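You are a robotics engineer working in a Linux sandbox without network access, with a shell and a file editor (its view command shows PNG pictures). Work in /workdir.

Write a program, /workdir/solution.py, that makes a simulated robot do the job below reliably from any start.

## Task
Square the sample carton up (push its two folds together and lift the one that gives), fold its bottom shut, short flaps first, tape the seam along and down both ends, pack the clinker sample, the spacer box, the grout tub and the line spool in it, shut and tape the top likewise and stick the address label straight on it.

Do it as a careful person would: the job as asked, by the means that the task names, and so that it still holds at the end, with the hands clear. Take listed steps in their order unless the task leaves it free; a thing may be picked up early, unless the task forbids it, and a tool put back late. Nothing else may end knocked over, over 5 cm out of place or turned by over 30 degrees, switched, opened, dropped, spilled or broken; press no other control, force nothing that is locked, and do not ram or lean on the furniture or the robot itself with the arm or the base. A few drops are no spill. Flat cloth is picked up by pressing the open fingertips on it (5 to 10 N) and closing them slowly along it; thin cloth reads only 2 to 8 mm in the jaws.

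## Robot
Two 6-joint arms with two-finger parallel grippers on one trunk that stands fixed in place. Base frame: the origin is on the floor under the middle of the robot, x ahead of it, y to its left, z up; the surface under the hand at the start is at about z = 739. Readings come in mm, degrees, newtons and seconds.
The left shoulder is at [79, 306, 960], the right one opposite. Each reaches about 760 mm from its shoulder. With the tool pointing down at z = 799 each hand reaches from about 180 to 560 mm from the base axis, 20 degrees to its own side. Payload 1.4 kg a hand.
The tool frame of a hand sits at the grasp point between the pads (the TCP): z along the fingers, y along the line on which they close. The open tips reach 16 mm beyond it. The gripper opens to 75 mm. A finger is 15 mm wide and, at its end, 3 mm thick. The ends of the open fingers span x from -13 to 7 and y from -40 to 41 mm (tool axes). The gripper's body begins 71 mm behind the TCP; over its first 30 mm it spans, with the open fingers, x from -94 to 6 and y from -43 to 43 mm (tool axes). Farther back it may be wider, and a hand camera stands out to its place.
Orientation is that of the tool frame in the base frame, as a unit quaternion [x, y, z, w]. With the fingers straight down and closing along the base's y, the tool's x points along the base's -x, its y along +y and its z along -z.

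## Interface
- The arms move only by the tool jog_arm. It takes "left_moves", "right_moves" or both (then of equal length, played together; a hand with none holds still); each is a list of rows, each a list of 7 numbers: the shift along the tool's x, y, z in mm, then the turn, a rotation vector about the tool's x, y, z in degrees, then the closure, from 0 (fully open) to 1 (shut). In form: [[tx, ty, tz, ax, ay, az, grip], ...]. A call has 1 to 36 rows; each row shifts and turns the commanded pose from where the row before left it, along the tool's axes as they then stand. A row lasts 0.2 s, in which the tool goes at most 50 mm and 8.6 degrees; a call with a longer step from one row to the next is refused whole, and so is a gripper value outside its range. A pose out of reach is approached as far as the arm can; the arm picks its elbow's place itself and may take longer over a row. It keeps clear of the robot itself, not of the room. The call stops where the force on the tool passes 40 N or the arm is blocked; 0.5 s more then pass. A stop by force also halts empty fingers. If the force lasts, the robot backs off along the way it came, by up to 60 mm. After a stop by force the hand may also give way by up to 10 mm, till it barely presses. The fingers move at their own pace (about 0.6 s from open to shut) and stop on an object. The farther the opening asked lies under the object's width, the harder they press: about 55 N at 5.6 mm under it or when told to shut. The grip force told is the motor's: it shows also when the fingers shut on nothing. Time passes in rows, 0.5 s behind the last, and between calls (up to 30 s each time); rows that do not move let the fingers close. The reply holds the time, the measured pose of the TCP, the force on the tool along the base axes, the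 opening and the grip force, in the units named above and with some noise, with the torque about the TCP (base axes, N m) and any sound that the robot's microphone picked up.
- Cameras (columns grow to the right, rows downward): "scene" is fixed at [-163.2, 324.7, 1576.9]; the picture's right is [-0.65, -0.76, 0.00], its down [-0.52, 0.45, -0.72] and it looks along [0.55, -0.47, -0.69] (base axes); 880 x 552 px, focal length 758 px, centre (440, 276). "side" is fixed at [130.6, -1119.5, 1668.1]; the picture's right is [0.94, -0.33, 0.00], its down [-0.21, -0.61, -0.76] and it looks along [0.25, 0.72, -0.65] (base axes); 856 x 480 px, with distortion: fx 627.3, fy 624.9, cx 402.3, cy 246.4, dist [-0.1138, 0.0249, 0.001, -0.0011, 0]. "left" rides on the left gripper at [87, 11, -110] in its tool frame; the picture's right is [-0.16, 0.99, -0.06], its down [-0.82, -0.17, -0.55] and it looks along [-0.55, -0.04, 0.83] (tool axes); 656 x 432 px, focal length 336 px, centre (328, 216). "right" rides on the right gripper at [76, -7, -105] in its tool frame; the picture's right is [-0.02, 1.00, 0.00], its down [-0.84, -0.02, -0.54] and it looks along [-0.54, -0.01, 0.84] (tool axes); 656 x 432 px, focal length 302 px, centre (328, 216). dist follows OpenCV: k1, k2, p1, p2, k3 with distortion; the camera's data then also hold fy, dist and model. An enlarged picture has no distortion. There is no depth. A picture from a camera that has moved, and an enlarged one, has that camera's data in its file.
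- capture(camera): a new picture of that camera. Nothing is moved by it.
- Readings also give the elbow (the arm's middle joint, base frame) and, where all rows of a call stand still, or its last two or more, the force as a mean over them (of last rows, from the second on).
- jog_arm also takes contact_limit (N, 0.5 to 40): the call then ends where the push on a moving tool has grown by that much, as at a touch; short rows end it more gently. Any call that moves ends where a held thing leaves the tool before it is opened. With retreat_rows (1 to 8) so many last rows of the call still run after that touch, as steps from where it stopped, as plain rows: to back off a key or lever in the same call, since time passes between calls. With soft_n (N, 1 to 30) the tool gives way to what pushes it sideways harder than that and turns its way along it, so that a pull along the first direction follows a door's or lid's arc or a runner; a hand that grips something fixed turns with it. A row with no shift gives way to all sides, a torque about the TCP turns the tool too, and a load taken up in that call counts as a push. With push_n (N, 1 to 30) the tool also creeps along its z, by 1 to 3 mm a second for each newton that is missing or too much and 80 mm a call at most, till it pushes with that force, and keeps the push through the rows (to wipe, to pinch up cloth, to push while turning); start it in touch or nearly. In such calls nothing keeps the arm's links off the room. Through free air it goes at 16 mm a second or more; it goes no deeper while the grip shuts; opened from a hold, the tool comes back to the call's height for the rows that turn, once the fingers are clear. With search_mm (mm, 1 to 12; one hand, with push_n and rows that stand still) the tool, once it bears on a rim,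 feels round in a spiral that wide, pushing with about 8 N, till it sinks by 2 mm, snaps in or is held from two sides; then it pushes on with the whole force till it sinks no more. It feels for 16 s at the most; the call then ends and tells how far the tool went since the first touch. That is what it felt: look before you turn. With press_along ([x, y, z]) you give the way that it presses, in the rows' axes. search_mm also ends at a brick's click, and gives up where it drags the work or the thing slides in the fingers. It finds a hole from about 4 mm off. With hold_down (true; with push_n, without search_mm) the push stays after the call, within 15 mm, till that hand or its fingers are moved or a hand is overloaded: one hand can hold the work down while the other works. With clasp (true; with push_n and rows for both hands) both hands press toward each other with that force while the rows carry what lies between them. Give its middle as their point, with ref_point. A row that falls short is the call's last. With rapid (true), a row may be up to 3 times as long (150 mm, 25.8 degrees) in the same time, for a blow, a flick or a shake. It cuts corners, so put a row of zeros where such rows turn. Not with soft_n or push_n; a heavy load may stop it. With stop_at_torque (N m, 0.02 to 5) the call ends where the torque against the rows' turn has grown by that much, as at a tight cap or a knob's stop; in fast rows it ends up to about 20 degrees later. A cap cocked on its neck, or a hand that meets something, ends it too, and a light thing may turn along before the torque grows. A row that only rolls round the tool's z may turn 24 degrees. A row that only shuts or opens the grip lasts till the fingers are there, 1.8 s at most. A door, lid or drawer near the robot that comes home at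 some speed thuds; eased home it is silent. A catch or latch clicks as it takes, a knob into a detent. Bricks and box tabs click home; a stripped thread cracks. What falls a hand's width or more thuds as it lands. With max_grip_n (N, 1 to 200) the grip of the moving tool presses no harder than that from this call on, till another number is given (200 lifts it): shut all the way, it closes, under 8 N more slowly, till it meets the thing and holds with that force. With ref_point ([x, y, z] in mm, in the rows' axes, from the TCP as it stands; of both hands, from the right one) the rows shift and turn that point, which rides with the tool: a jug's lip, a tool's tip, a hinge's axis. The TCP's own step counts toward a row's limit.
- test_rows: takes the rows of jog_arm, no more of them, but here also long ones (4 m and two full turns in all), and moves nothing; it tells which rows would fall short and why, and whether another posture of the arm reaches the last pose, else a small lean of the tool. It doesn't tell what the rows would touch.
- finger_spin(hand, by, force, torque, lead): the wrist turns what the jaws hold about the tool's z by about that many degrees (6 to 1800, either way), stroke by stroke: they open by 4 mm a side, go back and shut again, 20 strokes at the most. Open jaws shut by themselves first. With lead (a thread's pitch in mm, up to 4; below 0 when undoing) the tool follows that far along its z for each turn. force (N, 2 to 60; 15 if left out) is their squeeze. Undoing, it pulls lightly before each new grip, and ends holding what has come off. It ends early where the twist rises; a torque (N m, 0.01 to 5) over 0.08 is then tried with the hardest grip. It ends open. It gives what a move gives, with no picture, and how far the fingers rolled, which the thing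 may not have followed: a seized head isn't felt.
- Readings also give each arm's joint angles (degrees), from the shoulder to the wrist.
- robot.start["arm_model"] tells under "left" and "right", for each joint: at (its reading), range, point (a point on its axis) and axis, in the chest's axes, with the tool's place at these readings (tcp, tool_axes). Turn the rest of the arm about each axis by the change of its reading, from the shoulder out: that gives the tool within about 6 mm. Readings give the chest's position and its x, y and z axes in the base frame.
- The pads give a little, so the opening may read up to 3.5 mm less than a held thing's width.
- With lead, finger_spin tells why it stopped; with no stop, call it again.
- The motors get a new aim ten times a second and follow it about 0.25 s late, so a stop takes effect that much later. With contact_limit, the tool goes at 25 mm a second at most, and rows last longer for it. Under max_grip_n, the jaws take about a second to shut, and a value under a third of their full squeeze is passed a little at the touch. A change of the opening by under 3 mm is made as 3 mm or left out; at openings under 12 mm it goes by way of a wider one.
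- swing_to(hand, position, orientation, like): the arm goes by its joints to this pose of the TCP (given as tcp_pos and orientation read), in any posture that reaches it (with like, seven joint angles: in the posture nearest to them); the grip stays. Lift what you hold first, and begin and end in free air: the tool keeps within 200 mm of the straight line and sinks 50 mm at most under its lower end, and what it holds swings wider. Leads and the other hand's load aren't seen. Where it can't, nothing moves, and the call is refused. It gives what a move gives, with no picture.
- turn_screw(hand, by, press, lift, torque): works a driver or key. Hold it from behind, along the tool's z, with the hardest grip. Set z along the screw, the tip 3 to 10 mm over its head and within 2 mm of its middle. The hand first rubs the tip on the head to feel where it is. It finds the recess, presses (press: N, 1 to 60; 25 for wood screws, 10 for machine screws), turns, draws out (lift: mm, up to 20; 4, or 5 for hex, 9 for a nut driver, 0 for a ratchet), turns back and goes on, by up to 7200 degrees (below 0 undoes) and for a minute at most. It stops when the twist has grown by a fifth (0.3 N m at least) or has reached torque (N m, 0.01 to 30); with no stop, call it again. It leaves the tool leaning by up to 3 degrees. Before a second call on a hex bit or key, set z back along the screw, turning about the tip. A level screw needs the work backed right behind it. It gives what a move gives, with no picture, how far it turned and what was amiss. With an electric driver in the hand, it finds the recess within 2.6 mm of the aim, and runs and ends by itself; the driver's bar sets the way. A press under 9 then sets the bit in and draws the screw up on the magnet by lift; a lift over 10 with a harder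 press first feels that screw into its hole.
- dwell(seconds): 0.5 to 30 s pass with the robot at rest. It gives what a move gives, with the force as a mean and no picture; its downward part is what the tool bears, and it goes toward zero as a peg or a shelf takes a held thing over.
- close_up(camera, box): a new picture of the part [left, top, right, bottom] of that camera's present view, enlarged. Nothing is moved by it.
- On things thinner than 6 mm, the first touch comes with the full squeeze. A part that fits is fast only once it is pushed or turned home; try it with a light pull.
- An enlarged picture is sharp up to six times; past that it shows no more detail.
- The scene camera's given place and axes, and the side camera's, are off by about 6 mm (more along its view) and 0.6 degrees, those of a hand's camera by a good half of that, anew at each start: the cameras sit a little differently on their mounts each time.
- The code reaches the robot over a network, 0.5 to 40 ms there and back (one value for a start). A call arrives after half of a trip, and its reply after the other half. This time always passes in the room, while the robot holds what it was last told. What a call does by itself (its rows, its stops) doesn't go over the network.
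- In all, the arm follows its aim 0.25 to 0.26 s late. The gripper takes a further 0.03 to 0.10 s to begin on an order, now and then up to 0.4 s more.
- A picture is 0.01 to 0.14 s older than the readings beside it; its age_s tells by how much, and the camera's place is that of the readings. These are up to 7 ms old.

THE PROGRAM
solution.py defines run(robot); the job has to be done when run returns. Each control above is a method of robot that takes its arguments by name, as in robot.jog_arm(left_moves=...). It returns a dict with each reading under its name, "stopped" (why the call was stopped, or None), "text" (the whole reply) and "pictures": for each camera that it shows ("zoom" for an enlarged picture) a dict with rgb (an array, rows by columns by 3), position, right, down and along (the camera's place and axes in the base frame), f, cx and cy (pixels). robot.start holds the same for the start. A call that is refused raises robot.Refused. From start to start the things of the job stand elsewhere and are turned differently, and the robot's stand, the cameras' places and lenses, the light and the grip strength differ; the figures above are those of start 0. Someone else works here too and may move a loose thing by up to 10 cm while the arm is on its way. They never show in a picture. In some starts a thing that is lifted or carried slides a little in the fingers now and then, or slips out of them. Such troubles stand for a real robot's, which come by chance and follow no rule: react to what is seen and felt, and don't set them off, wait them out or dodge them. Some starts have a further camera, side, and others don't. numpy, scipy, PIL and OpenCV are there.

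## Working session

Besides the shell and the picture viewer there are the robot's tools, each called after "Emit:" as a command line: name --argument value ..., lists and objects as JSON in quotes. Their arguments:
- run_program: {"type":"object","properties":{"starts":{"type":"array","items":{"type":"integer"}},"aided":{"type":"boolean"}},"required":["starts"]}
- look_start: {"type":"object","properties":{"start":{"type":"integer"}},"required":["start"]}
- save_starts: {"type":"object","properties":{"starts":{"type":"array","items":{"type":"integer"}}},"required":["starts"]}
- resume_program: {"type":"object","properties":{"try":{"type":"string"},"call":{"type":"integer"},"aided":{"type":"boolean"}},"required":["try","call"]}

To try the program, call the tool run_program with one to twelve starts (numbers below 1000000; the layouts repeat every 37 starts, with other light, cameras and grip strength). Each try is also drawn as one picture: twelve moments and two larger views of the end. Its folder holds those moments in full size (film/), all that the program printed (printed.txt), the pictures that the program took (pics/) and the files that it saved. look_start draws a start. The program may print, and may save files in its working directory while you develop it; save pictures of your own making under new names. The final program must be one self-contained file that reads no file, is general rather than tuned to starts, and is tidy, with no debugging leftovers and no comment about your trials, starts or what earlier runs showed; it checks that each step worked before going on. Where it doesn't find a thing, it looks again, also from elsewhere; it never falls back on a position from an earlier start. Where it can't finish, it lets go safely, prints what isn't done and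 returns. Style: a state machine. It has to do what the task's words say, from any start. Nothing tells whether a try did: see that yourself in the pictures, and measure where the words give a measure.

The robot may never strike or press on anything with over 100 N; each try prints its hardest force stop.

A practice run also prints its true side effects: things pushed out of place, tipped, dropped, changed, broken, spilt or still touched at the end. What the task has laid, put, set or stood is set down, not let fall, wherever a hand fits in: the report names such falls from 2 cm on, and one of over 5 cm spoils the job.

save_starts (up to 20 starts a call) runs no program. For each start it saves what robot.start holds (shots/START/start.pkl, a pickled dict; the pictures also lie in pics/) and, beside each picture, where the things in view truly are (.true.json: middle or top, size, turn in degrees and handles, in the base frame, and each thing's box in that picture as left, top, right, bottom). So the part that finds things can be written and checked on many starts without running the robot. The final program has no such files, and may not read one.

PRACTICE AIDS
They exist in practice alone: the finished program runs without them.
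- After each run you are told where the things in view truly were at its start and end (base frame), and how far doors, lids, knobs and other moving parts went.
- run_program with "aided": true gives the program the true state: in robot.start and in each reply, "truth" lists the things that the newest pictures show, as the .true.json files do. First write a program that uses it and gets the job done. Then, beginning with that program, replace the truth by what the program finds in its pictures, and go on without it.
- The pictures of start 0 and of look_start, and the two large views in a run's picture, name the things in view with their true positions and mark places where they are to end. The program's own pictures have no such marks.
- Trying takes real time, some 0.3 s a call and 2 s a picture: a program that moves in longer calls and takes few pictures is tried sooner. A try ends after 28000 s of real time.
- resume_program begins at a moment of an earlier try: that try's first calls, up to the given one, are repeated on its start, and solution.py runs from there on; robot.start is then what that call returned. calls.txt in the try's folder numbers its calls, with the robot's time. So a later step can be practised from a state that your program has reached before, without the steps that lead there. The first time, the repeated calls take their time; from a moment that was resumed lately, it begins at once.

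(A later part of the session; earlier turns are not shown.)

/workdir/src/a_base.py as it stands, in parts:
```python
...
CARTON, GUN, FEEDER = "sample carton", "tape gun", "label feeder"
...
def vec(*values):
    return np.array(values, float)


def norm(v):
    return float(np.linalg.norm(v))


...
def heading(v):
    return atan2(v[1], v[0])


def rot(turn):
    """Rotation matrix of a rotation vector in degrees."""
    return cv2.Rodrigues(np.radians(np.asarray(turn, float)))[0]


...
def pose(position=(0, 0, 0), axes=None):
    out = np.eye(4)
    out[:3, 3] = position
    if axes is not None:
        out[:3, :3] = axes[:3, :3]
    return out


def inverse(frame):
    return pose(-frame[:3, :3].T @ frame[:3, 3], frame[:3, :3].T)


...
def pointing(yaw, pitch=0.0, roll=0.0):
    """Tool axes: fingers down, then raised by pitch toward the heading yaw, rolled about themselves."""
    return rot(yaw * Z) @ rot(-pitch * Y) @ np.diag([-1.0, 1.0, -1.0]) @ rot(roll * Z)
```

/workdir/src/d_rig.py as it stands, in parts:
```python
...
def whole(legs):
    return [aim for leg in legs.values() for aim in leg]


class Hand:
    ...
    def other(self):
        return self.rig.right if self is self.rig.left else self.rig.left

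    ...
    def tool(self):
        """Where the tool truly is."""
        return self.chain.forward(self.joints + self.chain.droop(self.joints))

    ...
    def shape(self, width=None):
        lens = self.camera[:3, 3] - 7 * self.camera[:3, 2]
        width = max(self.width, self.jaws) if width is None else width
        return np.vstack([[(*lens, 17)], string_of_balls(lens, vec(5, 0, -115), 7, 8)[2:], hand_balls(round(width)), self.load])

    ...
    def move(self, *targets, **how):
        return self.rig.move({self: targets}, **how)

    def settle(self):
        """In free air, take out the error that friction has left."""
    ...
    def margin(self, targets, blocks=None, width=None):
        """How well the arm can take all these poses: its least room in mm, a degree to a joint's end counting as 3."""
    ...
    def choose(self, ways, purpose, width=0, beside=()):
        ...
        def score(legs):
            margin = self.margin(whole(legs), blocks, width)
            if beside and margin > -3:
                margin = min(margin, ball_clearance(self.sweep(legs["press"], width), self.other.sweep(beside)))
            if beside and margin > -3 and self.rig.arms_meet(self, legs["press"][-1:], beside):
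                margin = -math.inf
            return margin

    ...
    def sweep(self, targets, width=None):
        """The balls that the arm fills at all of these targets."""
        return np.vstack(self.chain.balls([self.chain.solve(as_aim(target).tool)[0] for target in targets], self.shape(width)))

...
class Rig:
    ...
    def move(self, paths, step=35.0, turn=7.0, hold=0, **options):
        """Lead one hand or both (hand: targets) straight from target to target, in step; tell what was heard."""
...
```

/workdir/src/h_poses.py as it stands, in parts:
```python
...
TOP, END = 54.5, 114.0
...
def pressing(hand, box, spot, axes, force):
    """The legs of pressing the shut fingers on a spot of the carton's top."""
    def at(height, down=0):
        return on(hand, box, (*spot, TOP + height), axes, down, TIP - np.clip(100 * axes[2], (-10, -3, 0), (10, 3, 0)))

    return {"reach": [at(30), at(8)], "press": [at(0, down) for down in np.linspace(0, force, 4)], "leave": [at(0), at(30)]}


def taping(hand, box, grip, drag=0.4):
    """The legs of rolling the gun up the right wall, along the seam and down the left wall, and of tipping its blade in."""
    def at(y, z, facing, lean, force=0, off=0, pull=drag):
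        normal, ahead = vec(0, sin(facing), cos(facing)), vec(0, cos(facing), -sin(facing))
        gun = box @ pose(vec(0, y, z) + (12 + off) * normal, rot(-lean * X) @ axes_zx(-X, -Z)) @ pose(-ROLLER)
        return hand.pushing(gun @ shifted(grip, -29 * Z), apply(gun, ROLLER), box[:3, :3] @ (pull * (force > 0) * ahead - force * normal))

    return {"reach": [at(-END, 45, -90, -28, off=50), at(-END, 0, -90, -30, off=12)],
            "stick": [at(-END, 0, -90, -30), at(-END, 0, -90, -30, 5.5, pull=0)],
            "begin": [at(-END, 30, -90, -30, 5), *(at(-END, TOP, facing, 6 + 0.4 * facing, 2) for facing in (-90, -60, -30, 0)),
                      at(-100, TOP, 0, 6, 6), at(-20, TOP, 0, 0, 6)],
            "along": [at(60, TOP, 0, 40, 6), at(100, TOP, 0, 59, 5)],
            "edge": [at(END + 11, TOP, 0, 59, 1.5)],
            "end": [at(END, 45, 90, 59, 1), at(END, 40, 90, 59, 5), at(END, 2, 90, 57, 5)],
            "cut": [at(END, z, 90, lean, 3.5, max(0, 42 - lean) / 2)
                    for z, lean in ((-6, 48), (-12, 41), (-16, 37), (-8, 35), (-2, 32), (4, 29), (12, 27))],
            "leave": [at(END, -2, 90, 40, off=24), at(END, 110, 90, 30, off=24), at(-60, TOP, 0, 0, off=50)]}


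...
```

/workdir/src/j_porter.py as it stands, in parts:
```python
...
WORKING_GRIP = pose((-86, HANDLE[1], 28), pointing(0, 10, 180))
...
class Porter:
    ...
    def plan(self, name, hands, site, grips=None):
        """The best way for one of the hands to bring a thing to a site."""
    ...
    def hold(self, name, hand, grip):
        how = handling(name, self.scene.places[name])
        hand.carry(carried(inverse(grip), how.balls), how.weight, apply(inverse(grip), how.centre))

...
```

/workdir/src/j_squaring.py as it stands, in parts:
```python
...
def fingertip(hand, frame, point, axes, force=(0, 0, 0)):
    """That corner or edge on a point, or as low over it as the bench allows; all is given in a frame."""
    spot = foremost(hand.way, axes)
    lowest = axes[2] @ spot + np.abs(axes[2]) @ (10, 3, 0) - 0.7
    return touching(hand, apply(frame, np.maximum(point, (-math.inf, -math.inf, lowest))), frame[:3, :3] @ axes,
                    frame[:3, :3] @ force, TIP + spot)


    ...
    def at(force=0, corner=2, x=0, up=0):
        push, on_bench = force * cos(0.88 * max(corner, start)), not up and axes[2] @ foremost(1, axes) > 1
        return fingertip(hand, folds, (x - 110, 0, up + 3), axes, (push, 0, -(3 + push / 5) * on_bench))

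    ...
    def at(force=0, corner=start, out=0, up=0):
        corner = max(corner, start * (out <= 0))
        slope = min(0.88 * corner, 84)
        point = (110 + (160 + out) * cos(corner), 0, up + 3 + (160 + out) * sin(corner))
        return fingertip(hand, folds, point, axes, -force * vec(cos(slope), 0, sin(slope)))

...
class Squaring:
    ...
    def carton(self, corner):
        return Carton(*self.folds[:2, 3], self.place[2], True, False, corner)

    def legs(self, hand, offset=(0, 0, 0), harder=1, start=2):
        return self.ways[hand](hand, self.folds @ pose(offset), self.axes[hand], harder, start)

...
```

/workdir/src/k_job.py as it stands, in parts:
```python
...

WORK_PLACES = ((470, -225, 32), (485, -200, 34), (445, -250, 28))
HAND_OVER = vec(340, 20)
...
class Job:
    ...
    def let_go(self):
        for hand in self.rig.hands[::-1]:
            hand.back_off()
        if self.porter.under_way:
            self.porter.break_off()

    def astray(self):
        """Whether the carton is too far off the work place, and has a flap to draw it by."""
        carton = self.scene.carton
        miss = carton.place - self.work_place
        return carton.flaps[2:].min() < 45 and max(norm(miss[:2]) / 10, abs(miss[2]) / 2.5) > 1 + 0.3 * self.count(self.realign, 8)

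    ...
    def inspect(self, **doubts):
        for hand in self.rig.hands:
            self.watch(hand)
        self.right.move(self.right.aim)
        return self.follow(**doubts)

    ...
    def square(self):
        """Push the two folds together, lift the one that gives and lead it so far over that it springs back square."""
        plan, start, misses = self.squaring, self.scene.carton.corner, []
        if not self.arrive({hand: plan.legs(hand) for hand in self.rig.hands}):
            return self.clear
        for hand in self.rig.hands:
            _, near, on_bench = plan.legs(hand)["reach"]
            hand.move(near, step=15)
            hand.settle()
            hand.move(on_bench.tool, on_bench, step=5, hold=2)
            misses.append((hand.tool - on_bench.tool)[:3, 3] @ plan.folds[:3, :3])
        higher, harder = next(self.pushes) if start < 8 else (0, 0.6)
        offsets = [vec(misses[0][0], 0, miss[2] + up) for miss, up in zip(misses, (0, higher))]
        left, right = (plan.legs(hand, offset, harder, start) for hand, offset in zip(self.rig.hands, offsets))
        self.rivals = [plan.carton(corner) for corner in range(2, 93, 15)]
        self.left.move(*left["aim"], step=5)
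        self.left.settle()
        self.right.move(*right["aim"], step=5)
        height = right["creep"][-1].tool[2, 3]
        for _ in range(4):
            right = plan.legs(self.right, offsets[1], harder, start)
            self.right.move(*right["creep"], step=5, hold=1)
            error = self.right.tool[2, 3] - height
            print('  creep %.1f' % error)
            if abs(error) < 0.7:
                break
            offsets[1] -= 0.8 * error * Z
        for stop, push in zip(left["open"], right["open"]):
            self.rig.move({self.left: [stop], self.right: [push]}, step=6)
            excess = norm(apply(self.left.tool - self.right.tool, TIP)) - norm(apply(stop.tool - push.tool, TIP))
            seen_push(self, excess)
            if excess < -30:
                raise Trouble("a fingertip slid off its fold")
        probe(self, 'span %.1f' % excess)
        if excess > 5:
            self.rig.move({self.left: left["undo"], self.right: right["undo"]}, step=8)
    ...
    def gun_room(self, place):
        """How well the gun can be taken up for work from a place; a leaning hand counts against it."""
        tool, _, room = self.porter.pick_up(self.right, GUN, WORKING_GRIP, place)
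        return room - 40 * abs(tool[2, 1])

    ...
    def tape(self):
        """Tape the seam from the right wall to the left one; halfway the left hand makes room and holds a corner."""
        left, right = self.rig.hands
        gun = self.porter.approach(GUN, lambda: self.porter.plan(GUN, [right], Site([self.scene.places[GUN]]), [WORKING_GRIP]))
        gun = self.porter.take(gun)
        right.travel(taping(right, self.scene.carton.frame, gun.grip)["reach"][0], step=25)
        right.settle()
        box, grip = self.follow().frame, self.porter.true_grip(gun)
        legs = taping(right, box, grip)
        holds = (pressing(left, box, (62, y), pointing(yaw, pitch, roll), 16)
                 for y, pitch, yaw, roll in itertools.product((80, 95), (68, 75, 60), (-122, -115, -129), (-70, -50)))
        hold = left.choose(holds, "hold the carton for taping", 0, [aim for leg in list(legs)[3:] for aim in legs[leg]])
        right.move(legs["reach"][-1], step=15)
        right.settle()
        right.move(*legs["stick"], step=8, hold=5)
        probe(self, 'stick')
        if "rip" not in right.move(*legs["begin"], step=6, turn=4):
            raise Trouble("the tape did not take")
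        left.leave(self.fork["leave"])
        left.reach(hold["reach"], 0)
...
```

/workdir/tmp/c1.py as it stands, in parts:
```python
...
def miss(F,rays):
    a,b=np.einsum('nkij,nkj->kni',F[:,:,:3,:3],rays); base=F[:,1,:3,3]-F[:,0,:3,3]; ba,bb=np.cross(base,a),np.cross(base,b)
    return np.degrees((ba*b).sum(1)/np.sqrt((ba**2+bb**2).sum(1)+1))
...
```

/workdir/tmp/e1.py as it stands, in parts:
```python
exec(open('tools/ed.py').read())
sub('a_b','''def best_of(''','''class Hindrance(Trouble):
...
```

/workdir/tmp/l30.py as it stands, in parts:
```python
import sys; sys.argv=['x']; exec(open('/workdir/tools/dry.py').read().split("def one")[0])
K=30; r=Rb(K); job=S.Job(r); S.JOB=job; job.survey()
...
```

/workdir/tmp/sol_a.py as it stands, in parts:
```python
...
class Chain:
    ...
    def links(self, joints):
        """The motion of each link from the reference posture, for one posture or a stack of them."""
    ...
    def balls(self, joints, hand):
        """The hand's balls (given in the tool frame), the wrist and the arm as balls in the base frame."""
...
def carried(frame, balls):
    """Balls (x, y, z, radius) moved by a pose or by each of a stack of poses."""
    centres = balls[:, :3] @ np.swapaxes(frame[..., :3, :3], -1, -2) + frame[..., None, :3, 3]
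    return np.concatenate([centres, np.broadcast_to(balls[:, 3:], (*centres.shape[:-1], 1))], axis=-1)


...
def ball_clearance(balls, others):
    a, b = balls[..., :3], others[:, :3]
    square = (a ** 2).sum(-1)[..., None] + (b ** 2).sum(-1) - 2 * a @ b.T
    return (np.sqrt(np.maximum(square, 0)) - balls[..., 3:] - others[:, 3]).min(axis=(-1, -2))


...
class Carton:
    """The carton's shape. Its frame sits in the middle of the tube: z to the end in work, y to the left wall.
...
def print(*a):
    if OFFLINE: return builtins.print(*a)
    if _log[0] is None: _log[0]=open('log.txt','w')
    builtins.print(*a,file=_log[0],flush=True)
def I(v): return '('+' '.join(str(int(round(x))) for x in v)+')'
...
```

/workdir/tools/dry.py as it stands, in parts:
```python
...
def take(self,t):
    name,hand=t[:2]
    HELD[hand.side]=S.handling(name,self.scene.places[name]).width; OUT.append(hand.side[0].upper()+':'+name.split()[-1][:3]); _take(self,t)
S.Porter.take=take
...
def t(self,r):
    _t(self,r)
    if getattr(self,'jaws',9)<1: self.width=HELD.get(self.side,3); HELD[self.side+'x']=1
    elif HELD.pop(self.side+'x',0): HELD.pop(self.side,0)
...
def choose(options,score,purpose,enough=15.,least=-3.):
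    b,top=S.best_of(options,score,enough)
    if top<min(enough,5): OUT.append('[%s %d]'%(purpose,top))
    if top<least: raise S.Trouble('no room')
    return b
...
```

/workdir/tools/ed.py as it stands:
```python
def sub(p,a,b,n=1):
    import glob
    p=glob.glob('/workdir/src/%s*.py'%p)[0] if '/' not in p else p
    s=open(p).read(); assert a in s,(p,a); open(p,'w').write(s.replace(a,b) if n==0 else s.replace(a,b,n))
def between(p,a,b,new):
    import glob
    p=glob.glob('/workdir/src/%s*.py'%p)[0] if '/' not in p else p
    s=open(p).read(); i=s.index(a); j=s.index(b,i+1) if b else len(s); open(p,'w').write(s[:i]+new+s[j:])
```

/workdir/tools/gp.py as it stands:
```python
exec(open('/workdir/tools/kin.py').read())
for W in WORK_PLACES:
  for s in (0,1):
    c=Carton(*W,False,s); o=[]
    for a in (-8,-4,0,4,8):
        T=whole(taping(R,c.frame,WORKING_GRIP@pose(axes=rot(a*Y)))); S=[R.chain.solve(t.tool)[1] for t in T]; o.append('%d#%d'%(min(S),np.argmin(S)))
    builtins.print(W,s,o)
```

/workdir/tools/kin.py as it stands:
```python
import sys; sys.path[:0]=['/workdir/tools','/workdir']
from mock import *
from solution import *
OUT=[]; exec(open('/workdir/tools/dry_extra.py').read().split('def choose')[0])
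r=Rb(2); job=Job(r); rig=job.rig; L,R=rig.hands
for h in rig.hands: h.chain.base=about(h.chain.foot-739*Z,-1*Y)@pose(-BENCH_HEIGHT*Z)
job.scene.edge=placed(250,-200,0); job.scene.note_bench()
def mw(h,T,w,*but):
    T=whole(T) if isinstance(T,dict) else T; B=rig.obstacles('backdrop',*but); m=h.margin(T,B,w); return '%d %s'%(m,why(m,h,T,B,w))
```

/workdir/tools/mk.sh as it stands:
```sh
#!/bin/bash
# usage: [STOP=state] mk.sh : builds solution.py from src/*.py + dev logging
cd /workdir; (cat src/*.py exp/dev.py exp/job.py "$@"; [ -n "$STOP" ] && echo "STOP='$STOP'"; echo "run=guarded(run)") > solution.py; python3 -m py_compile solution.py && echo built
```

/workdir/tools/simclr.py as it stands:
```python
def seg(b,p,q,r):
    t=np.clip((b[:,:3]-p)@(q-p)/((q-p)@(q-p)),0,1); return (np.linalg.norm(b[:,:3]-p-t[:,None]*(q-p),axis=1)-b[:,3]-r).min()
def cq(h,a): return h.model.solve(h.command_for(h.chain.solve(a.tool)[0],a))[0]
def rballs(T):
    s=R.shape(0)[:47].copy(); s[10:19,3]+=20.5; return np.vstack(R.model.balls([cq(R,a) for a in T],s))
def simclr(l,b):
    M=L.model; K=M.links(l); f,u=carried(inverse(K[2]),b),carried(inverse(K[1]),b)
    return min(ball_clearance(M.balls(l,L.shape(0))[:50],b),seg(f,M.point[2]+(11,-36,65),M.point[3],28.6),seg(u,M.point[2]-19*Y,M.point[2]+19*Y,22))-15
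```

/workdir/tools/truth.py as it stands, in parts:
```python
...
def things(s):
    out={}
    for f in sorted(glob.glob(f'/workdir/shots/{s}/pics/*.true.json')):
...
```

```bash
cd /workdir && python3 - <<'EOF'
exec(open('tools/ed.py').read())
sub('tools/dry.py',"[:3]); _take(self,t)","[:3]+'/%d'%round(np.degrees(np.arcsin(abs(t.take[2,1]))))*int(name==S.GUN)); return _take(self,t)")
sub('k_j','return room - 40 * abs(tool[2, 1])','return room - 20 * (abs(tool[2, 1]) > 0.2)')
sub('k_j','; a leaning hand counts against it','; a hand that has to lean far counts against it')
sub('k_j','''        for hand in self.rig.hands:
            legs[hand] = hand.choose((tipping''','''        for hand in self.rig.hands[::-1]:
            legs[hand] = hand.choose((tipping''')
EOF
tools/mk.sh; (timeout 1800 python3 -u tools/dry.py > tmp/dry.txt 2>&1 &) ; sed -n '1,/STAND/p' runs/090_start9/log.txt | grep -v "^Trouble\|  at \|RECOVER\|CLEAR" | cut -c1-170; cat src/j_squaring.py | sed -n 3,64p
```

```text
built
1 SURVEY
  gauge (-8 7 0) 0.7 resid 1.1 W (470, -225, 32) ['scene', 'side']
  152 find spacer box (403 61 90) q0.56 err (0 0 -1)
  182 find spacer box (282 -69 120) q0.54 err (-1 0 -1)
  196 find tape gun (545 -407 50) q0.65 err (-1 3 0)
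  231 find tape gun (486 -513 35) q0.66 err (1 4 0)
231 SQUARE
  creep -0.9
  creep -2.1
  creep 0.1
  267 trouble d(-1 27 -1)(-1 0 0) W2 F 0 -0 0 0 L(25 139 12)f(0 0 0)w0.0 R(10 -176 -1)f(0 0 0)w0.0 
  289 track (500 -48 7) W3 (2 2 -1 2) q0.63 | true d(-2 1 0)(0 0 0) W2 F 0 -0 0 0
  298 find sample carton (499 -47 7) q0.59 err (499 -47 7)
298 DRAW
  315 drawn (-3 1 -3)(1 -1 2) d(-1 -24 -6)(3 0 0) W2 F 0 -0 ? 0 L(4 145 -2)f(7 5 2)w0.0 R(8 -81 -11)f(6 2 2)w0.0 
  326 find sample carton (503 -72 9) q0.60 err (0 -2 0)
  goal (505 -80 10)
326 SQUARE
  creep -2.3
  creep -0.9
  creep -0.5
  364 trouble d(-1 42 -2)(-2 0 0) W2 F 0 -0 0 ? L(28 121 17)f(1 1 0)w0.0 R(9 -190 -4)f(-1 -1 -2)w0.0 
  386 track (501 -31 7) W3 (0 3 0 2) q0.63 | true d(-2 1 -1)(0 0 0) W2 F 0 -0 0 0
  395 find sample carton (501 -31 7) q0.57 err (501 -31 7)
395 DRAW
  412 drawn (-2 1 -2)(1 -2 1) d(-1 -38 -4)(3 0 0) W2 F 0 -0 ? 0 L(4 143 -3)f(6 5 2)w0.0 R(8 -83 -8)f(6 2 0)w0.0 
  423 find sample carton (505 -70 10) q0.60 err (-1 -1 0)
  goal (505 -80 10)
423 SQUARE
  creep -3.7
  creep -1.9
  creep 0.7
  461 trouble d(-1 8 -1)(0 0 0) W2 F 0 -0 0 0 L(28 157 10)f(-2 0 0)w0.0 R(15 -151 3)f(-1 -1 -2)w0.0 
  481 track (506 -63 9) W2 (1 2 -2 1) q0.61 | true d(-1 1 -1)(0 0 0) W2 F 0 -0 0 0
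  490 find sample carton (506 -62 9) q0.58 err (506 -62 9)
490 SQUARE
  creep -1.8
  creep -0.5
  526 trouble d(-1 40 -1)(-3 0 0) W2 F 0 -0 0 ? L(30 121 17)f(-1 0 0)w0.0 R(11 -181 -5)f(0 -1 -1)w0.0 
  546 track (503 -23 7) W2 (0 2 0 1) q0.63 | true d(-1 1 -1)(0 0 0) W2 F 0 -0 0 0
  555 find sample carton (504 -23 6) q0.59 err (504 -23 6)
555 DRAW
  572 drawn (-5 -4 -3)(4 -5 2) d(-1 -54 -3)(5 0 0) W2 F 0 -0 ? 0 L(4 147 0)f(7 5 2)w0.0 R(8 -79 -7)f(7 3 0)w0.0 
  583 find sample carton (505 -79 11) q0.60 err (-1 -1 0)
  goal (505 -80 10)
583 SQUARE
  creep -3.3
  creep -1.4
  creep -1.0
  creep 3.2
  623 trouble d(-1 -17 0)(1 0 0) W2 F 0 -0 ? 0 L(26 178 -5)f(0 1 0)w0.0 R(15 -120 6)f(-2 -2 -3)w0.0 
  643 track (507 -96 13) W2 (1 2 -2 1) q0.63 | true d(-1 1 -1)(0 0 0) W2 F 0 -0 0 0
  652 find sample carton (507 -97 13) q0.57 err (0 -2 0)
652 SQUARE
  creep -1.9
  creep -1.5
  creep -0.7
  creep 1.0
  703 span -2.3 d(43 21 1)(-2 0 0) W35 F 0 -0 0 0 L(-39 176 -6)f(0 7 0)w0.0 R(49 -173 -5)f(3 -9 1)w0.0 
  713 over d(-24 57 -3)(-1 0 0) W135 F ? -0 0 0 R(62 -56 -1)f(9 -1 1)w0.0 
  727 track (506 -93 11) W88 (0 0 0 0) q0.53 | true d(-1 0 -1)(0 0 0) W88 F 0 -0 0 0
727 STAND
# ---------------------------------------------------------------- squaring the carton up

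OPENING = ((0, 2), (6, 2.8), (12, 3.7), (17, 4.5), (21, 6), (18, 9), (14, 14), (11, 22), (10, 32), (9, 44))  # newtons, degrees
PUSHES = ((0, 1), (-2, 1.1), (2, 1.1), (-1, 1.2), (1, 1.2))  # how much higher and harder each attempt pushes
RISING = ((8, 57), (8, 70), (10, 82), (14, 92))


def foremost(way, axes):
    """From the middle of the shut fingers' end to its corner or edge that faces the other hand."""
    return np.clip(100 * way * axes[0], (-10, -3, 0), (10, 3, 0))


@functools.lru_cache(maxsize=None)
def pokes(way):
    """Tool axes in which nothing but that corner or edge meets a fold, the plainest first."""
    flanks = np.array([(x, y, -12) for x in (-23, 10) for y in (-5, 5)])
    options = [pointing(way * swing, way * lean, roll) @ rot(tilt * Y)
               for swing in (0, 25) for tilt in (0, -12, 12, -24, 24, -36, -48)
               for lean in ((35, 48, 22, 62) if way > 0 else (16,)) for roll in (-90, 90)]
    return [axes for axes in options if (way * (flanks - foremost(way, axes)) @ axes[0]).max() < -0.4]


def fingertip(hand, frame, point, axes, force=(0, 0, 0)):
    """That corner or edge on a point, or as low over it as the bench allows; all is given in a frame."""
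    spot = foremost(hand.way, axes)
    lowest = axes[2] @ spot + np.abs(axes[2]) @ (10, 3, 0) - 0.7
    return touching(hand, apply(frame, np.maximum(point, (-math.inf, -math.inf, lowest))), frame[:3, :3] @ axes,
                    frame[:3, :3] @ force, TIP + spot)


def fold_stop(hand, folds, axes, harder=1, start=2):
    """The left hand's legs in squaring: its tips stand against the left fold, at x = -110 of a frame."""
    def at(force=0, corner=2, x=0, up=0):
        push, on_bench = force * cos(0.88 * max(corner, start)), not up and axes[2] @ foremost(1, axes) > 1
        return fingertip(hand, folds, (x - 110, 0, up + 3), axes, (push, 0, -(3 + push / 5) * on_bench))

    return {"reach": [at(up=80), at(up=12), fingertip(hand, folds, (-110, 0, 0), axes, -3 * Z)],
            "aim": [at()],
            "open": [at(harder * force, corner) for force, corner in OPENING],
            "undo": [at(8, 22), at(8), at(), at(x=-8, up=8), at(x=-20, up=80)],
            "rise": [at(*stage) for stage in RISING],
            "leave": [at(x=-8, up=8), at(x=-20, up=80)]}


def fold_push(hand, folds, axes, harder=1, start=2):
    """The right hand's legs in squaring: its tips press into the crease of the right fold and lead it up and over."""
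    def at(force=0, corner=start, out=0, up=0):
        corner = max(corner, start * (out <= 0))
        slope = min(0.88 * corner, 84)
        point = (110 + (160 + out) * cos(corner), 0, up + 3 + (160 + out) * sin(corner))
        return fingertip(hand, folds, point, axes, -force * vec(cos(slope), 0, sin(slope)))

    return {"reach": [at(0, 2, 14, 70), at(0, 2, 14, 8), fingertip(hand, folds, (284, 0, 0), axes, -3 * Z)],
            "aim": [at(0, corner, 14) for corner in np.linspace(2, start, 1 + int(start // 8))],
            "creep": [at(out=19), at(out=6)],
            "open": [at(harder * force, corner, -2) for force, corner in OPENING],
            "undo": [at(8, 22), at(8), at(), at(out=14, up=8), at(out=14, up=70)],
            "rise": [at(*stage) for stage in RISING],
            "over": [at(12, 100), at(8, 110), at(5, 122), at(4, 136)],
            "leave": [at(2, 122), at(1, 108), at(0, 94), at(0, 90, 0, 40)]}
```

```bash
cd /workdir && t(){ awk -v a=$2 -v b=$3 '$1>=a && $1<=b' runs/090_start$1/trace.txt | cut -d'|' -f1 | sed 's/ W.*//; s/<genexpr><//; s/w0.0//g' | cut -c1-130; }; t 9 236 266; echo; t 9 515 525;  echo; t 9 612 622; grep "^9 " tmp/dry.txt; sed -n 72,104p src/j_squaring.py
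```

```text
237 travel R(71 -200 -6)e(-1 2 0)f(0 1 2) d(-1 0 -1)(0 0 0)
244 square L(9 204 -3)e(0 -1 0)f(2 0 1) d(-1 0 -1)(0 0 0)
246 square L(7 201 -4)e(8 -4 -1)f(8 2 2) d(-1 0 -1)(0 0 0)
248 square R(11 -202 -6)e(0 1 -1)f(1 1 1) d(-1 0 -1)(0 0 0)
250 square R(-5 -201 -4)e(0 1 1)f(4 0 1) d(-1 0 -1)(0 0 0)
252 square L(6 201 -4)e(0 0 -1)f(1 1 0) d(-1 0 -1)(0 0 0)
254 square R(-3 -205 -2)e(-5 2 3)f(1 0 -1) d(-1 0 -1)(0 0 0)
256 square R(1 -196 -5)e(-1 2 1)f(0 -1 -1) d(-1 0 -1)(0 0 0)
258 square R(0 -197 -5)e(-3 1 1)f(-1 -1 -2) d(-1 0 -1)(0 0 0)
260 square R(2 -197 -4)e(-2 2 2)f(0 0 -1) d(-1 0 -1)(0 0 0)
262 square L(6 201 -4)e(0 0 -1)f(0 -1 0) R(3 -191 -5)e(-1 -1 1)f(0 -2 -2) d(-1 1 -1)(0 0 0)
264 square L(24 166 8)e(18 -32 10)f(0 0 0) R(9 -149 2)e(3 39 7)f(0 0 0) d(-1 27 -1)(-1 0 0)

515 square R(-1 -204 -5)e(-2 1 0)f(0 2 3) d(-1 0 0)(0 0 0)
517 square R(-1 -196 -6)e(-2 1 0)f(-1 -2 -3) d(-1 0 0)(0 0 0)
519 square R(1 -198 -5)e(-2 -1 1)f(-1 -2 -6) d(-1 0 0)(0 0 0)
521 square L(6 204 -3)e(0 1 -1)f(0 1 0) R(1 -191 -5)e(-2 -2 1)f(0 0 -2) d(-1 1 0)(0 0 0)
523 square L(29 162 9)e(22 -38 12)f(-1 0 0) R(10 -141 3)e(5 45 8)f(0 -1 -1) d(-1 40 -1)(-3 0 0)

612 square R(4 -195 -7)e(-4 0 2)f(0 -1 -1) d(-1 1 -1)(0 0 0)
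614 square R(4 -195 -6)e(-5 0 3)f(1 0 1) d(-1 1 -1)(0 0 0)
616 square R(9 -195 -9)e(-1 -1 0)f(-1 0 0) d(-1 1 -1)(0 0 0)
618 square L(1 201 -8)e(1 -1 -1)f(0 0 1) R(9 -189 -9)e(-1 -2 0)f(0 -3 -4) d(-1 3 -1)(0 0 0)
620 square L(25 161 -1)e(24 -39 5)f(0 1 0) R(14 -137 3)e(2 47 11)f(-2 -1 -3) d(-1 -17 0)(1 0 0)
    pull = 3 * way / max(norm(way), 25) - 7 * Z
    return {"reach": [at(0, 60), at(0), at(0, 0, -7 * Z)], "draw": [at(share, 0, pull) for share in (0, 0.5, 1)],
            "leave": [at(1, 0, -4 * Z), at(1), at(1, 60)]}


class Squaring:
    """A plan for opening the flat carton at a place: each hand's axes, the room that they have and the space that all takes."""

    def __init__(self, rig, place, loose):
        self.rig, self.loose = rig, loose
        self.place, self.folds = place, placed(*place[:2], place[2] - 90) @ pose(-5 * X)
        self.ways, self.axes = {rig.left: fold_stop, rig.right: fold_push}, {}
        fixed = rig.obstacles("backdrop", CARTON, GUN, *LOADS)
        self.space = np.vstack([outline(self.carton(corner).blocks(), 30) for corner in (2, 135)])
        self.margin = block_clearance(self.space, rig.obstacles("bench", "backdrop", CARTON, GUN, *LOADS))
        for hand in rig.hands:
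            if self.margin > -4:
                options = sorted(pokes(hand.way), key=lambda axes: -min(10, self.room_at_fold(hand, axes, fixed + loose)))
                self.axes[hand], margin = best_of(options, functools.partial(self.room, hand, fixed), 7)
                self.margin = min(self.margin, margin)
                self.space = np.vstack([self.space, hand.sweep(whole(self.legs(hand)), 0)])

    def allows_drawing(self, start):
        """Whether the carton can be drawn here and may end a little off; the space grows to cover that."""
        nearby = [Squaring(self.rig, self.place + vec(*miss), self.loose) for miss in ((8, 8, -2), (8, -8, 2))]
        way = [outline(flat_carton(*place), 30) for place in np.linspace(start, self.place, 5)[1:]]
        self.space = np.vstack([self.space, *way, *(plan.space for plan in nearby)])
        room = min(block_clearance(np.vstack(way), self.rig.things[FEEDER]), *(plan.margin for plan in nearby))
        return room > 2 and bool(self.drawing(start, GUN, *LOADS))

    def drawing(self, start, *but):
        """Each hand's legs in drawing the carton here; one hand alone can shift it but not turn it."""
        blocks, (left, right) = self.rig.obstacles("backdrop", CARTON, *but), self.rig.hands
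```

```bash
cd /workdir && cat > tmp/e1.py <<'EOF'
exec(open('tools/ed.py').read())
sub('j_s','''    return {"reach": [at(up=80), at(up=12), fingertip(hand, folds, (-110, 0, 0), axes, -3 * Z)],
            "aim": [at()],''','''    return {"reach": [at(x=-7, up=80), at(x=-7, up=12), fingertip(hand, folds, (-117, 0, 0), axes, -3 * Z)],
            "aim": [at(up=1), at()],''')
between('k_j','            misses.append((hand.tool - on_bench.tool)','        for stop, push in zip(left["open"]','''            offsets.append((hand.tool - on_bench.tool)[2, 3] * Z)
        higher, harder = next(self.pushes) if start < 8 else (0, 0.6)
        near, stop = plan.legs(self.left, offsets[0])["aim"]
        self.left.move(near, step=5)
        self.left.settle()
        self.left.move(stop, hold=1)
        offsets = vec(*offsets) + (self.left.tool - stop.tool)[:3, 3] @ plan.folds[:3, 0] * X + [0 * Z, higher * Z]
        left, right = (plan.legs(hand, offset, harder, start) for hand, offset in zip(self.rig.hands, offsets))
        self.rivals = [plan.carton(corner) for corner in range(2, 93, 15)]
        self.right.move(*right["aim"], step=5)
        height = right["creep"][-1].tool[2, 3]
        for tolerance in np.linspace(0.7, 1.5, 8):
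            right = plan.legs(self.right, offsets[1], harder, start)
            self.right.move(*right["creep"], step=5, hold=1)
            error = self.right.tool[2, 3] - height
            print('  creep %.1f' % error)
            if abs(error) < tolerance:
                break
            offsets[1] -= 0.7 * error * Z
''')
sub('k_j','plan, start, misses =','plan, start, offsets =')
EOF
python3 tmp/e1.py; sed -n 112,130p src/j_squaring.py; sed -n '/^5.. HOLD_SHUT/,/RECOVER/p' runs/090_start10/log.txt | head -40 | cut -c1-170
```

```text
        return {}

    def carton(self, corner):
        return Carton(*self.folds[:2, 3], self.place[2], True, False, corner)

    def legs(self, hand, offset=(0, 0, 0), harder=1, start=2):
        return self.ways[hand](hand, self.folds @ pose(offset), self.axes[hand], harder, start)

    def room_at_fold(self, hand, axes, blocks):
        return hand.margin([fingertip(hand, self.folds, (87 - 203 * hand.way, 0, 6), axes)], blocks, 0)

    def room(self, hand, blocks, axes):
        margin = self.room_at_fold(hand, axes, blocks)
        if margin < -4:
            return margin
        legs = self.ways[hand](hand, self.folds, axes)
        body = hand.sweep(legs["rise"][-1:], 0)
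        return min(hand.margin(whole(legs), blocks, 0), block_clearance(body[body[:, 3] > 8], self.carton(90).blocks()) + 7)
550 HOLD_SHUT
  554 track (466 -218 30) W92 (90 90 90 90) q0.41 | true d(-1 0 1)(0 0 0) W91 F 90 90 90 73
  575 track (464 -220 30) W92 (90 90 90 90) q0.46 | true d(0 1 1)(0 0 0) W91 F 90 90 90 90
575 TAPE
  581 find tape gun (427 -561 20) q0.63 err (0 3 -1)
  600 track (465 -219 30) W92 (90 90 90 90) q0.41 | true d(0 0 1)(0 0 0) W91 F 90 90 90 90
  slip tape gun (-4 0 -1 0 3 0) q0.47 true centre (-32 -11 25)(-126 -28 31)
  643 stick d(0 0 1)(0 0 0) W91 F 90 90 90 90 L(3 59 48)f(0 1 19)w48.5 roller(1 -122 2) lean -31 f(0 -6 -4) r
   >> # 669 the left forearm leant on something, up to 5 N 
  671 edge lag 13 d(2 0 1)(0 0 0) W91 F 90 90 90 90 L(67 88 50)f(-1 -1 16)w0.0 roller(-14 112 63) lean 59 f(-1 -4 -6) rrrrrrrrrrr
   >> # 672 the left forearm leant on something, up to 6 N 
  674 edge lag 11 d(3 1 1)(0 0 0) W91 F 90 90 90 90 L(66 88 50)f(1 -3 16)w0.0 roller(-15 113 62) lean 58 f(-3 -5 -5) 
   >> # 675 the left forearm leant on something, up to 7 N 
  677 edge lag 10  L(66 88 50)f(0 -3 15)w0.0 roller(-16 114 61) lean 58 f(-2 -5 -5) 
   >> # 678 the left forearm leant on something, up to 7 N 
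   >> # 680 the left forearm leant on something, up to 7 N 
  682 end lag 56 d(10 0 0)(0 0 0) W91 F 90 90 90 90 L(65 88 49)f(1 0 17)w0.0 roller(-8 111 58) lean 61 f(-4 8 11) 
  685 end lag 55 d(11 0 0)(0 0 0) W91 F 90 90 90 90 L(64 87 49)f(2 -1 15)w0.0 roller(-5 113 57) lean 61 f(-2 7 17) 
  688 end lag 55  L(64 87 49)f(2 -1 16)w0.0 roller(-5 113 57) lean 61 f(-3 7 16) 
  693 cut d(16 -4 0)(0 0 3) W91 F 90 90 90 90 L(64 88 49)f(0 0 16)w0.0 roller(-32 119 -32) lean 49 f(0 1 -5) snap
  729 track (474 -218 33) W92 (90 90 90 90) q0.43 | true d(0 0 1)(0 0 0) W91 F 90 90 90 90
  tape 1111111110100 ------------- (True, False, True)
  at tape
  731 trouble d(0 0 1)(0 0 0) W91 F 90 90 90 90 
Trouble in trying to shut and tape the bottom: the tape does not lie along the seam and down both ends
731 RECOVER
```

```bash
cd /workdir && cat tools/wmap.py; cat tmp/dry.txt | cut -c1-210 | sed 's/sq [^ ]* [^ ]*//'
```

```text
exec(open('tools/kin.py').read()); exec(open('tools/simclr.py').read())
from multiprocessing import Pool
B=rig.things['bench']; job.scene.places[GUN]=vec(0,0,0)
def best(h,ways,w): return best_of(ways,lambda l:h.margin(whole(l),B,w),30)[1]
def ev(W):
    M={}
    for s in (False,True):
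        c=Carton(*W,False,s); b=c.frame; R.carry(); m={}
        m['sf']=min(best(R,(short_fold(R,b,k,0,p) for p in (15,20,10,30,40)),40) for k in (1,-1))
        m['lf']=min(best(L,(long_fold(L,b,k,0,p) for p in (72,78,84,90)),40) for k in (1,-1))
        m['ir']=best(R,(ironing(R,b,l) for l in (14,20,26,32)),0); m['kp']=best(R,(keeping(R,b,l) for l in (24,16,8,0)),45)
        m['fk']=best(L,(forking(L,b,p) for p in (45,52,60)),49)
        if not s: m['tip']=min(best(h,(tipping(h,b,34,*l) for l in itertools.product((80,65,50,35),(0,10,20,30,42))),75) for h in rig.hands)
        job.porter.hold(GUN,R,WORKING_GRIP); g=taping(R,b,WORKING_GRIP,.4); m['tp']=min(3*R.chain.solve(a.tool)[1] for a in whole(g))
        if m['tp']>0 and not s:
            T=[a for k in list(g)[3:] for a in g[k]]; C=rballs(T); S=R.sweep(T)
            m['hold']=max(min(ball_clearance(L.sweep(l,0),S),simclr(cq(L,l[-1]),C)+12) for l in (pressing(L,b,(62,95),pointing(y,p,r),16)['press'] for y in (-122,-115,-129) for p in (75,68) for r in (-70,-50)))-8
        M.update({k+'BT'[s]:v for k,v in m.items()})
    k=min(M,key=M.get); return '%d:%s'%(W[2],'%d%s'%(M[k]+100*(M[k]<-99),k) if M[k]<12 else 'ok')
G=[(410,-280),(425,-270),(425,-245),(445,-250),(450,-220),(470,-225),(465,-195),(485,-200),(480,-170),(500,-170),(495,-145),(510,-140)]
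J=[(x,y,round(heading(vec(x-79,y+306))+d)) for x,y in G for d in (14,16,18,20,22,24,26,28)]
with Pool() as p: o=p.map(ev,J)
for i,g in enumerate(G): print(g,*o[8*i:8*i+8])
0 n498 49s W2 (54 26 -23)  R:gun/20 R:gun/10 R:tub R:spo [7] R:sam [3] R:box R:gun/10 R:gun/10
1 n553 47s W1  R:gun/0 R:gun/0 R:gun/0 R:tub L:spo R:spo L:sam [2] R:sam L:box [3] R:box R:gun/0 R:gun/0
2 n500 48s W0 (-19 7 -16) L:spo  R:gun/10 R:tub R:spo [4] R:sam L:box [1] R:box R:gun/10
3 n516 49s W0 (-28 -8 8) [2] L:box  R:gun/10 R:tub L:spo [7] R:spo L:sam [4] R:sam [3] R:box R:gun/10
4 n547 55s W0 (67 -16 -8) R:gun/0  R:gun/0 L:tub R:tub L:spo R:spo [4] R:sam L:box [5] R:box R:gun/0 R:gun/0
5 n514 72s W0  L:sam R:box R:gun/0 R:gun/0 R:tub [1] R:spo [4] R:sam [1] R:box R:gun/0 R:gun/0
6 n561 72s W0 (-9 -24 3) R:tub R:gun/0  R:gun/0 R:gun/0 R:tub L:spo R:spo [4] R:sam L:box [3] R:box R:gun/0 R:gun/0
7 n521 45s W2  L:sam R:gun/25 R:gun/5 R:tub L:spo [6] R:spo [1] R:sam [0] R:box R:gun/5 R:gun/10
```

```bash
cd /workdir && cat > tools/hold.py <<'EOF'
exec(open('tools/kin.py').read()); exec(open('tools/simclr.py').read())
P=builtins.print; B=rig.things['bench']; job.scene.places[GUN]=vec(0,0,0)
job.porter.hold(GUN,R,WORKING_GRIP)
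for W in ((465,-219,30),(470,-225,32),(445,-250,26)):
  for s in (0,1):
    b=Carton(*W,False,s).frame; g=taping(R,b,WORKING_GRIP,.4); T=[a for k in list(g)[3:] for a in g[k]]; C=rballs(T); S=R.sweep(T); Q=[]
    for (x,yy),y,p,r in itertools.product(((62,95),(62,80),(72,100)),range(-143,-100,7),(45,52,60,68,75,82),(-90,-70,-50,-30)):
        legs=pressing(L,b,(x,yy),pointing(y,p,r),16); m=L.margin(whole(legs),B,0)
        if m>0:
            l=legs['press']; A=L.sweep(l[-1:],0); d=[ball_clearance(a[None],S) for a in A]
            Q.append((int(min(min(d),simclr(cq(L,l[-1]),C)+12)),int(min(d[:-14])),int(min(d[-14:])),int(simclr(cq(L,l[-1]),C)),int(m),x,yy,y,p,r))
    Q.sort(reverse=True); P(W,s,*Q[:3])
EOF
python3 tools/hold.py
```

```text
(465, -219, 30) 0 (27, 42, 27, 33, 76, 72, 100, -122, 75, -70) (27, 40, 27, 18, 112, 72, 100, -115, 60, -50) (27, 39, 27, 22, 95, 72, 100, -122, 68, -30)
(465, -219, 30) 1 (42, 42, 45, 43, 76, 72, 100, -122, 75, -70) (42, 42, 45, 38, 76, 72, 100, -129, 68, -70) (42, 42, 44, 42, 59, 72, 100, -129, 75, -70)
(470, -225, 32) 0 (35, 42, 35, 43, 83, 72, 100, -122, 75, -70) (34, 41, 34, 40, 67, 72, 100, -129, 75, -50) (34, 41, 34, 39, 96, 72, 100, -122, 68, -70)
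(470, -225, 32) 1 (43, 43, 47, 50, 53, 72, 100, -129, 82, -70) (43, 43, 47, 49, 74, 72, 100, -122, 82, -70) (42, 43, 42, 47, 35, 72, 100, -136, 82, -70)
(445, -250, 26) 0 (20, 42, 20, 26, 75, 72, 100, -122, 75, -70) (19, 41, 19, 26, 66, 72, 100, -122, 82, -50) (19, 40, 19, 27, 86, 72, 100, -115, 82, -70)
(445, -250, 26) 1 (40, 41, 40, 34, 89, 72, 100, -122, 68, -70) (40, 40, 42, 30, 91, 72, 100, -122, 68, -50) (40, 40, 40, 33, 61, 72, 100, -129, 75, -30)
```

```bash
cd /workdir && cat tools/clr.py; awk '$1>=660 && $1<=670' runs/090_start10/trace.txt | sed 's/ d(.*F [-0-9? ]*/ /; s/<genexpr><//' | cut -c1-170
```

```text
# clr.py rundir: least arm-arm clearances along a trace
exec(open('tools/kin.py').read())
import re
def near(a,b):
    D=np.linalg.norm(a[:,None,:3]-b[None,:,:3],axis=-1)-a[:,None,3]-b[None,:,3]; i,j=np.unravel_index(D.argmin(),D.shape); return int(D.min()),int(i),int(j),int(D[-3:].min())
for d in sys.argv[1:]:
    Q={}; best={}
    for l in open(d+'/trace.txt'):
        a,b=l.split('|'); H=re.findall(r' ([LR])\(.*?w([\d.]+)',a); J=[vec(*map(float,s.split())) for s in re.findall(r'\((.*?)\)',b)]
        for k,(h,w) in enumerate(H): Q[h]=(J[2*k],J[2*k+1],float(w))
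        if len(Q)<2: continue
        st=a.split()[1].replace('<_run_code','').split('<')[-1]
        for nm,(i,j) in dict(cc=(1,1),mc=(0,1) if H[0][0]=='R' else (1,0)).items():
            v=near(L.chain.balls(Q['L'][i],L.shape(Q['L'][2])),R.chain.balls(Q['R'][j],R.shape(Q['R'][2])))+(int(a.split()[0]),)
            best[st,nm]=min(best.get((st,nm),v),v); best[st,nm,'e']=min(best.get((st,nm,'e'),v[3]),v[3])
    print(d,*['%s %s %s elbow %d;'%(*k,v[:3],best[(*k,'e')]) for k,v in best.items() if len(k)==2 and v[0]<50])
661 tape L(67 88 52)e(0 0 -9)f(0 0 10)w0.0 | (28 57 60 11 24 31)(28 61 63 16 31 28)
663 tape L(68 88 50)e(0 0 -10)f(1 -1 17)w0.0 | (28 57 60 12 24 30)(28 63 64 18 35 26)
665 tape R(16 193 219)e(-1 0 -2)f(1 -1 2)w21.9 rrrrr | (54 -14 127 -8 125 -39)(55 -14 128 -9 124 -37)
667 tape R(16 250 192)e(-1 -1 -2)f(-1 -2 0)w21.9 rr | (66 -4 128 -20 139 -49)(66 -3 128 -22 138 -47)
669 tape_end R(13 261 192)e(-4 -14 -2)f(-1 -4 -6)w21.9 | (69 -1 125 -19 144 -47)(70 -1 123 -22 142 -49)
```

```bash
cd /workdir && cat > tools/hold.py <<'EOF'
exec(open('tools/kin.py').read()); P=builtins.print
job.scene.places[GUN]=vec(0,0,0); job.porter.hold(GUN,R,WORKING_GRIP@pose((-4,0,-1),rot(3*Y)))
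ql,qr=vec(28,57,60,12,24,30),vec(69,-1,125,-19,144,-47)
a,b=L.chain.balls(ql,L.shape(0)),R.chain.balls(qr,R.shape(22))
D=np.linalg.norm(a[:,None,:3]-b[None,:,:3],axis=-1)-a[:,None,3]-b[None,:,3]
P(len(a),len(b),len(R.load))
for k in np.argsort(D.ravel())[:8]: i,j=np.unravel_index(k,D.shape); P(int(D[i,j]),i-len(a),j,I(a[i]),I(b[j]))
K=L.chain.links(ql); P(I(L.chain.point[2]),I(L.chain.point[3]),[I(x) for x in carried(inverse(K[2]),b[np.argsort(D[-11:-3].min(0))[:5]])])
EOF
python3 tools/hold.py; ls runs/090_start10/film | head -20; grep -n "^6[67][0-9]" runs/090_start10/calls.txt | cut -c1-140 | sed -n 9,14p; ls runs/090_start10/pics | wc -l
```

```text
61 78 17
12 -6 55 (343 118 390 33) (308 71 381 14)
15 -5 55 (314 128 405 33) (308 71 381 14)
27 -6 56 (343 118 390 33) (316 52 368 14)
28 -7 55 (372 109 375 33) (308 71 381 14)
32 -7 56 (372 109 375 33) (316 52 368 14)
33 -4 55 (285 137 420 33) (308 71 381 14)
36 -5 43 (314 128 405 33) (270 72 365 12)
36 -5 56 (314 128 405 33) (316 52 368 14)
(80 300 1224) (325 300 1284) ['(153 215 1274 14)', '(173 203 1270 14)', '(129 199 1245 12)', '(130 185 1289 12)', '(154 197 1247 10)']
00_0s.png
01_213s.png
02_449s.png
03_765s.png
04_825s.png
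05_1051s.png
06_1204s.png
07_1545s.png
08_1616s.png
09_1751s.png
10_1755s.png
11_1960s.png
668:668 767.3 s test_rows
669:669 769.3 s jog_arm
670:670 769.3 s capture
671:671 769.4 s test_rows
672:672 770.5 s jog_arm
673:673 770.5 s capture
598
```

```bash
cd /workdir && python3 - <<'EOF'
exec(open('tools/ed.py').read())
sub('tools/wmap.py',"(62,95)","(70,98)")
sub('tools/wmap.py',"min(ball_clearance(L.sweep(l,0),S),simclr(cq(L,l[-1]),C)+12)","min(ball_clearance(L.sweep(l,0),S)-6,simclr(cq(L,l[-1]),C)+4)")
between('tools/wmap.py',"    k=min(M,key",None,'''    K=sorted(M,key=M.get); return '%d:%s'%(W[2],','.join('%d%s'%(M[k]+100*(M[k]<-99),k) for k in K[:2] if M[k]<25))
G=[(445,-250),(455,-235),(470,-225),(480,-235),(485,-200),(495,-210),(500,-170)]
J=[(x,y,round(heading(vec(x-79,y+306))+d)) for x,y in G for d in (17,19,21,23,25,27)]
with Pool() as p: o=p.map(ev,J)
for i,g in enumerate(G): builtins.print(g,*o[6*i:6*i+6])
''')
EOF
python3 tools/wmap.py
```

```text
(445, -250) 26:4holdB,21lfT 28:14holdB,20lfT 30:16lfT,21tipB 32:11lfT,15tipB 34:8lfT,9tipB 36:-3tipB,5lfT
(455, -235) 28:8holdB,22lfT 30:17holdB,18lfT 32:17lfT 34:12lfT 36:8lfT,18tipB 38:-37tpB,5irB
(470, -225) 29:5holdB 31:15holdB 33:21lfT,24holdB 35:19lfT 37:-36tpB,16lfT 39:-66tpB,2irB
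(480, -235) 27:-6holdB 29:3holdB 31:14holdB 33:20tpB,23holdB 35:-45tpB,18tipB 37:-1tipB,-75tpB
(485, -200) 32:9holdB,23lfT 34:19holdB 36:21tpB,24lfT 38:-45tpB,15kpB 40:-4kpB,-75tpB 42:-16kpB,-5tpB
(495, -210) 30:-1holdB 32:7holdB 34:9tpB,17holdB 36:-4kpB,-53tpB 38:-16kpB,-83tpB 40:-14tpB,-13kpB
(500, -170) 35:8kpB,13holdB 37:-13kpB,7tpB 39:-18kpB,-54tpB 41:-14kpB,-85tpB 43:-20kpB,-15tpB 45:-46tpB,-25kpB
```

```bash
cd /workdir && python3 - <<'EOF'
exec(open('tools/ed.py').read())
sub('k_j',"((470, -225, 32), (485, -200, 34), (445, -250, 28))","((470, -225, 33), (485, -200, 35), (445, -250, 30))")
sub('k_j',"norm(miss[:2]) / 10, abs(miss[2]) / 2.5","norm(miss[:2]) / 9, abs(miss[2]) / 2")
sub('h_p',"at(-END, 45, -90, -28, off=50)","at(-END, 25, -90, -28, off=40)")
between('k_j','        holds = (pressing(left','        hold = left.choose','''        holds = (pressing(left, box, spot, pointing(yaw, pitch, roll), 16)
                 for spot, pitch, yaw, roll in itertools.product(((64, 88), (70, 98)), (68, 75), (-122, -129), (-70, -50)))
''')
sub('d_r','self.other.sweep(beside)))','self.other.sweep(beside)) - 12)')
EOF
tools/mk.sh; python3 tools/gp.py; sed -n '/READY_GUN/,$p' runs/090_start11/log.txt | head -16 | cut -c1-150; grep -E "gun" runs/090_start11/log.txt | head -3;  awk '$1>=400 && $1<=430' runs/090_start11/trace.txt | cut -d'|' -f1 | sed 's/ d(.*F [-0-9? ]*/ /; s/<genexpr><//' | cut -c1-100; cat tmp/dry.txt | tail -n +9 | grep -E "FAIL|/[12]5|/20" | cut -c1-250 | sed 's/sq [^ ]* [^ ]*//'
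```

```text
built
(470, -225, 33) 0 ['22#19', '21#0', '21#0', '17#0', '-16#0']
(470, -225, 33) 1 ['0#16', '8#16', '16#16', '21#0', '21#0']
(485, -200, 35) 0 ['24#0', '23#0', '22#0', '9#0', '-23#0']
(485, -200, 35) 1 ['3#16', '10#16', '17#16', '22#0', '16#0']
(445, -250, 30) 0 ['18#19', '19#0', '19#0', '19#0', '11#0']
(445, -250, 30) 1 ['0#16', '7#16', '15#19', '18#19', '20#0']
408 READY_GUN
  417 find tape gun (509 -705 -18) q0.66 err (-45 -31 -5)
  at ready_gun>shift_gun>bring>put>travel>jog
  435 trouble d(22 17 1)(0 0 5) W85 F ? -0 ? ? roller(-344 -342 -159) lean -17 f(1 1 -1) 
Trouble in trying to shut and tape the bottom: stopped in row 3 (right hand): the held thing left the tool; the commanded pose is now the measured one
435 RECOVER
  442 find tape gun (527 -718 -14) q0.54 err (-47 -32 -17)
  454 track (438 -249 28) W85 (1 -1 -8 -9) q0.47 | true d(22 17 1)(0 0 5) W85 F 0 -0 -8 -8
454 READY_GUN
  at ready_gun>shift_gun>bring>approach
  459 trouble d(22 17 1)(0 0 5) W85 F 0 -0 -8 -8 R(-151 -10 176)f(0 0 0)w74.5 
Trouble in trying to shut and tape the bottom: no hand can get at the tape gun
459 RECOVER
  475 track (437 -249 28) W85 (0 -1 -8 -9) q0.47 | true d(23 17 1)(0 0 5) W85 F 0 -0 -8 -8
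475 READY_GUN
  at ready_gun>shift_gun>bring>approach
  417 find tape gun (509 -705 -18) q0.66 err (-45 -31 -5)
  at ready_gun>shift_gun>bring>put>travel>jog
  442 find tape gun (527 -718 -14) q0.54 err (-47 -32 -17)
400 travel R(-127 -7 178)e(-1 0 1)f(0 0 0)w75.0 
403 inspect R(-127 -7 178)e(-1 0 1)f(1 0 0)w75.0 
409 travel L(151 656 63)e(-2 0 0)f(0 0 0)w75.0 
412 travel R(-220 -403 -41)e(1 0 1)f(-1 4 -1)w75.0 
418 take R(-224 -402 -67)e(-2 1 0)f(-1 0 0)w39.0 
420 settle R(-222 -401 -69)e(-1 2 -2)f(-1 1 0)w39.0 
422 settle R(-221 -404 -67)e(1 -1 -1)f(0 2 0)w39.0 
424 take R(-223 -404 -111)e(-2 -1 1)f(0 2 0)w39.0 
426 settle R(-222 -404 -112)e(0 -1 -1)f(0 2 1)w39.0 
428 grip R(-222 -403 -112)e(0 0 -1)f(0 1 1)w21.8 
430 take R(-220 -406 -39)e(2 -3 3)f(0 1 -5)w21.8 
11 n552 50s W2 (-33 7 5) L:sam [5] R:box  R:gun/15 R:gun/0 R:tub R:spo [4] R:sam L:box [2] R:box R:gun/0 R:gun/0
15 n545 87s W0 (-29 -34 -8) L:box R:gun/15  R:gun/0 R:gun/0 R:tub [7] R:spo L:sam [4] R:sam [2] R:box R:gun/0 R:gun/0
```

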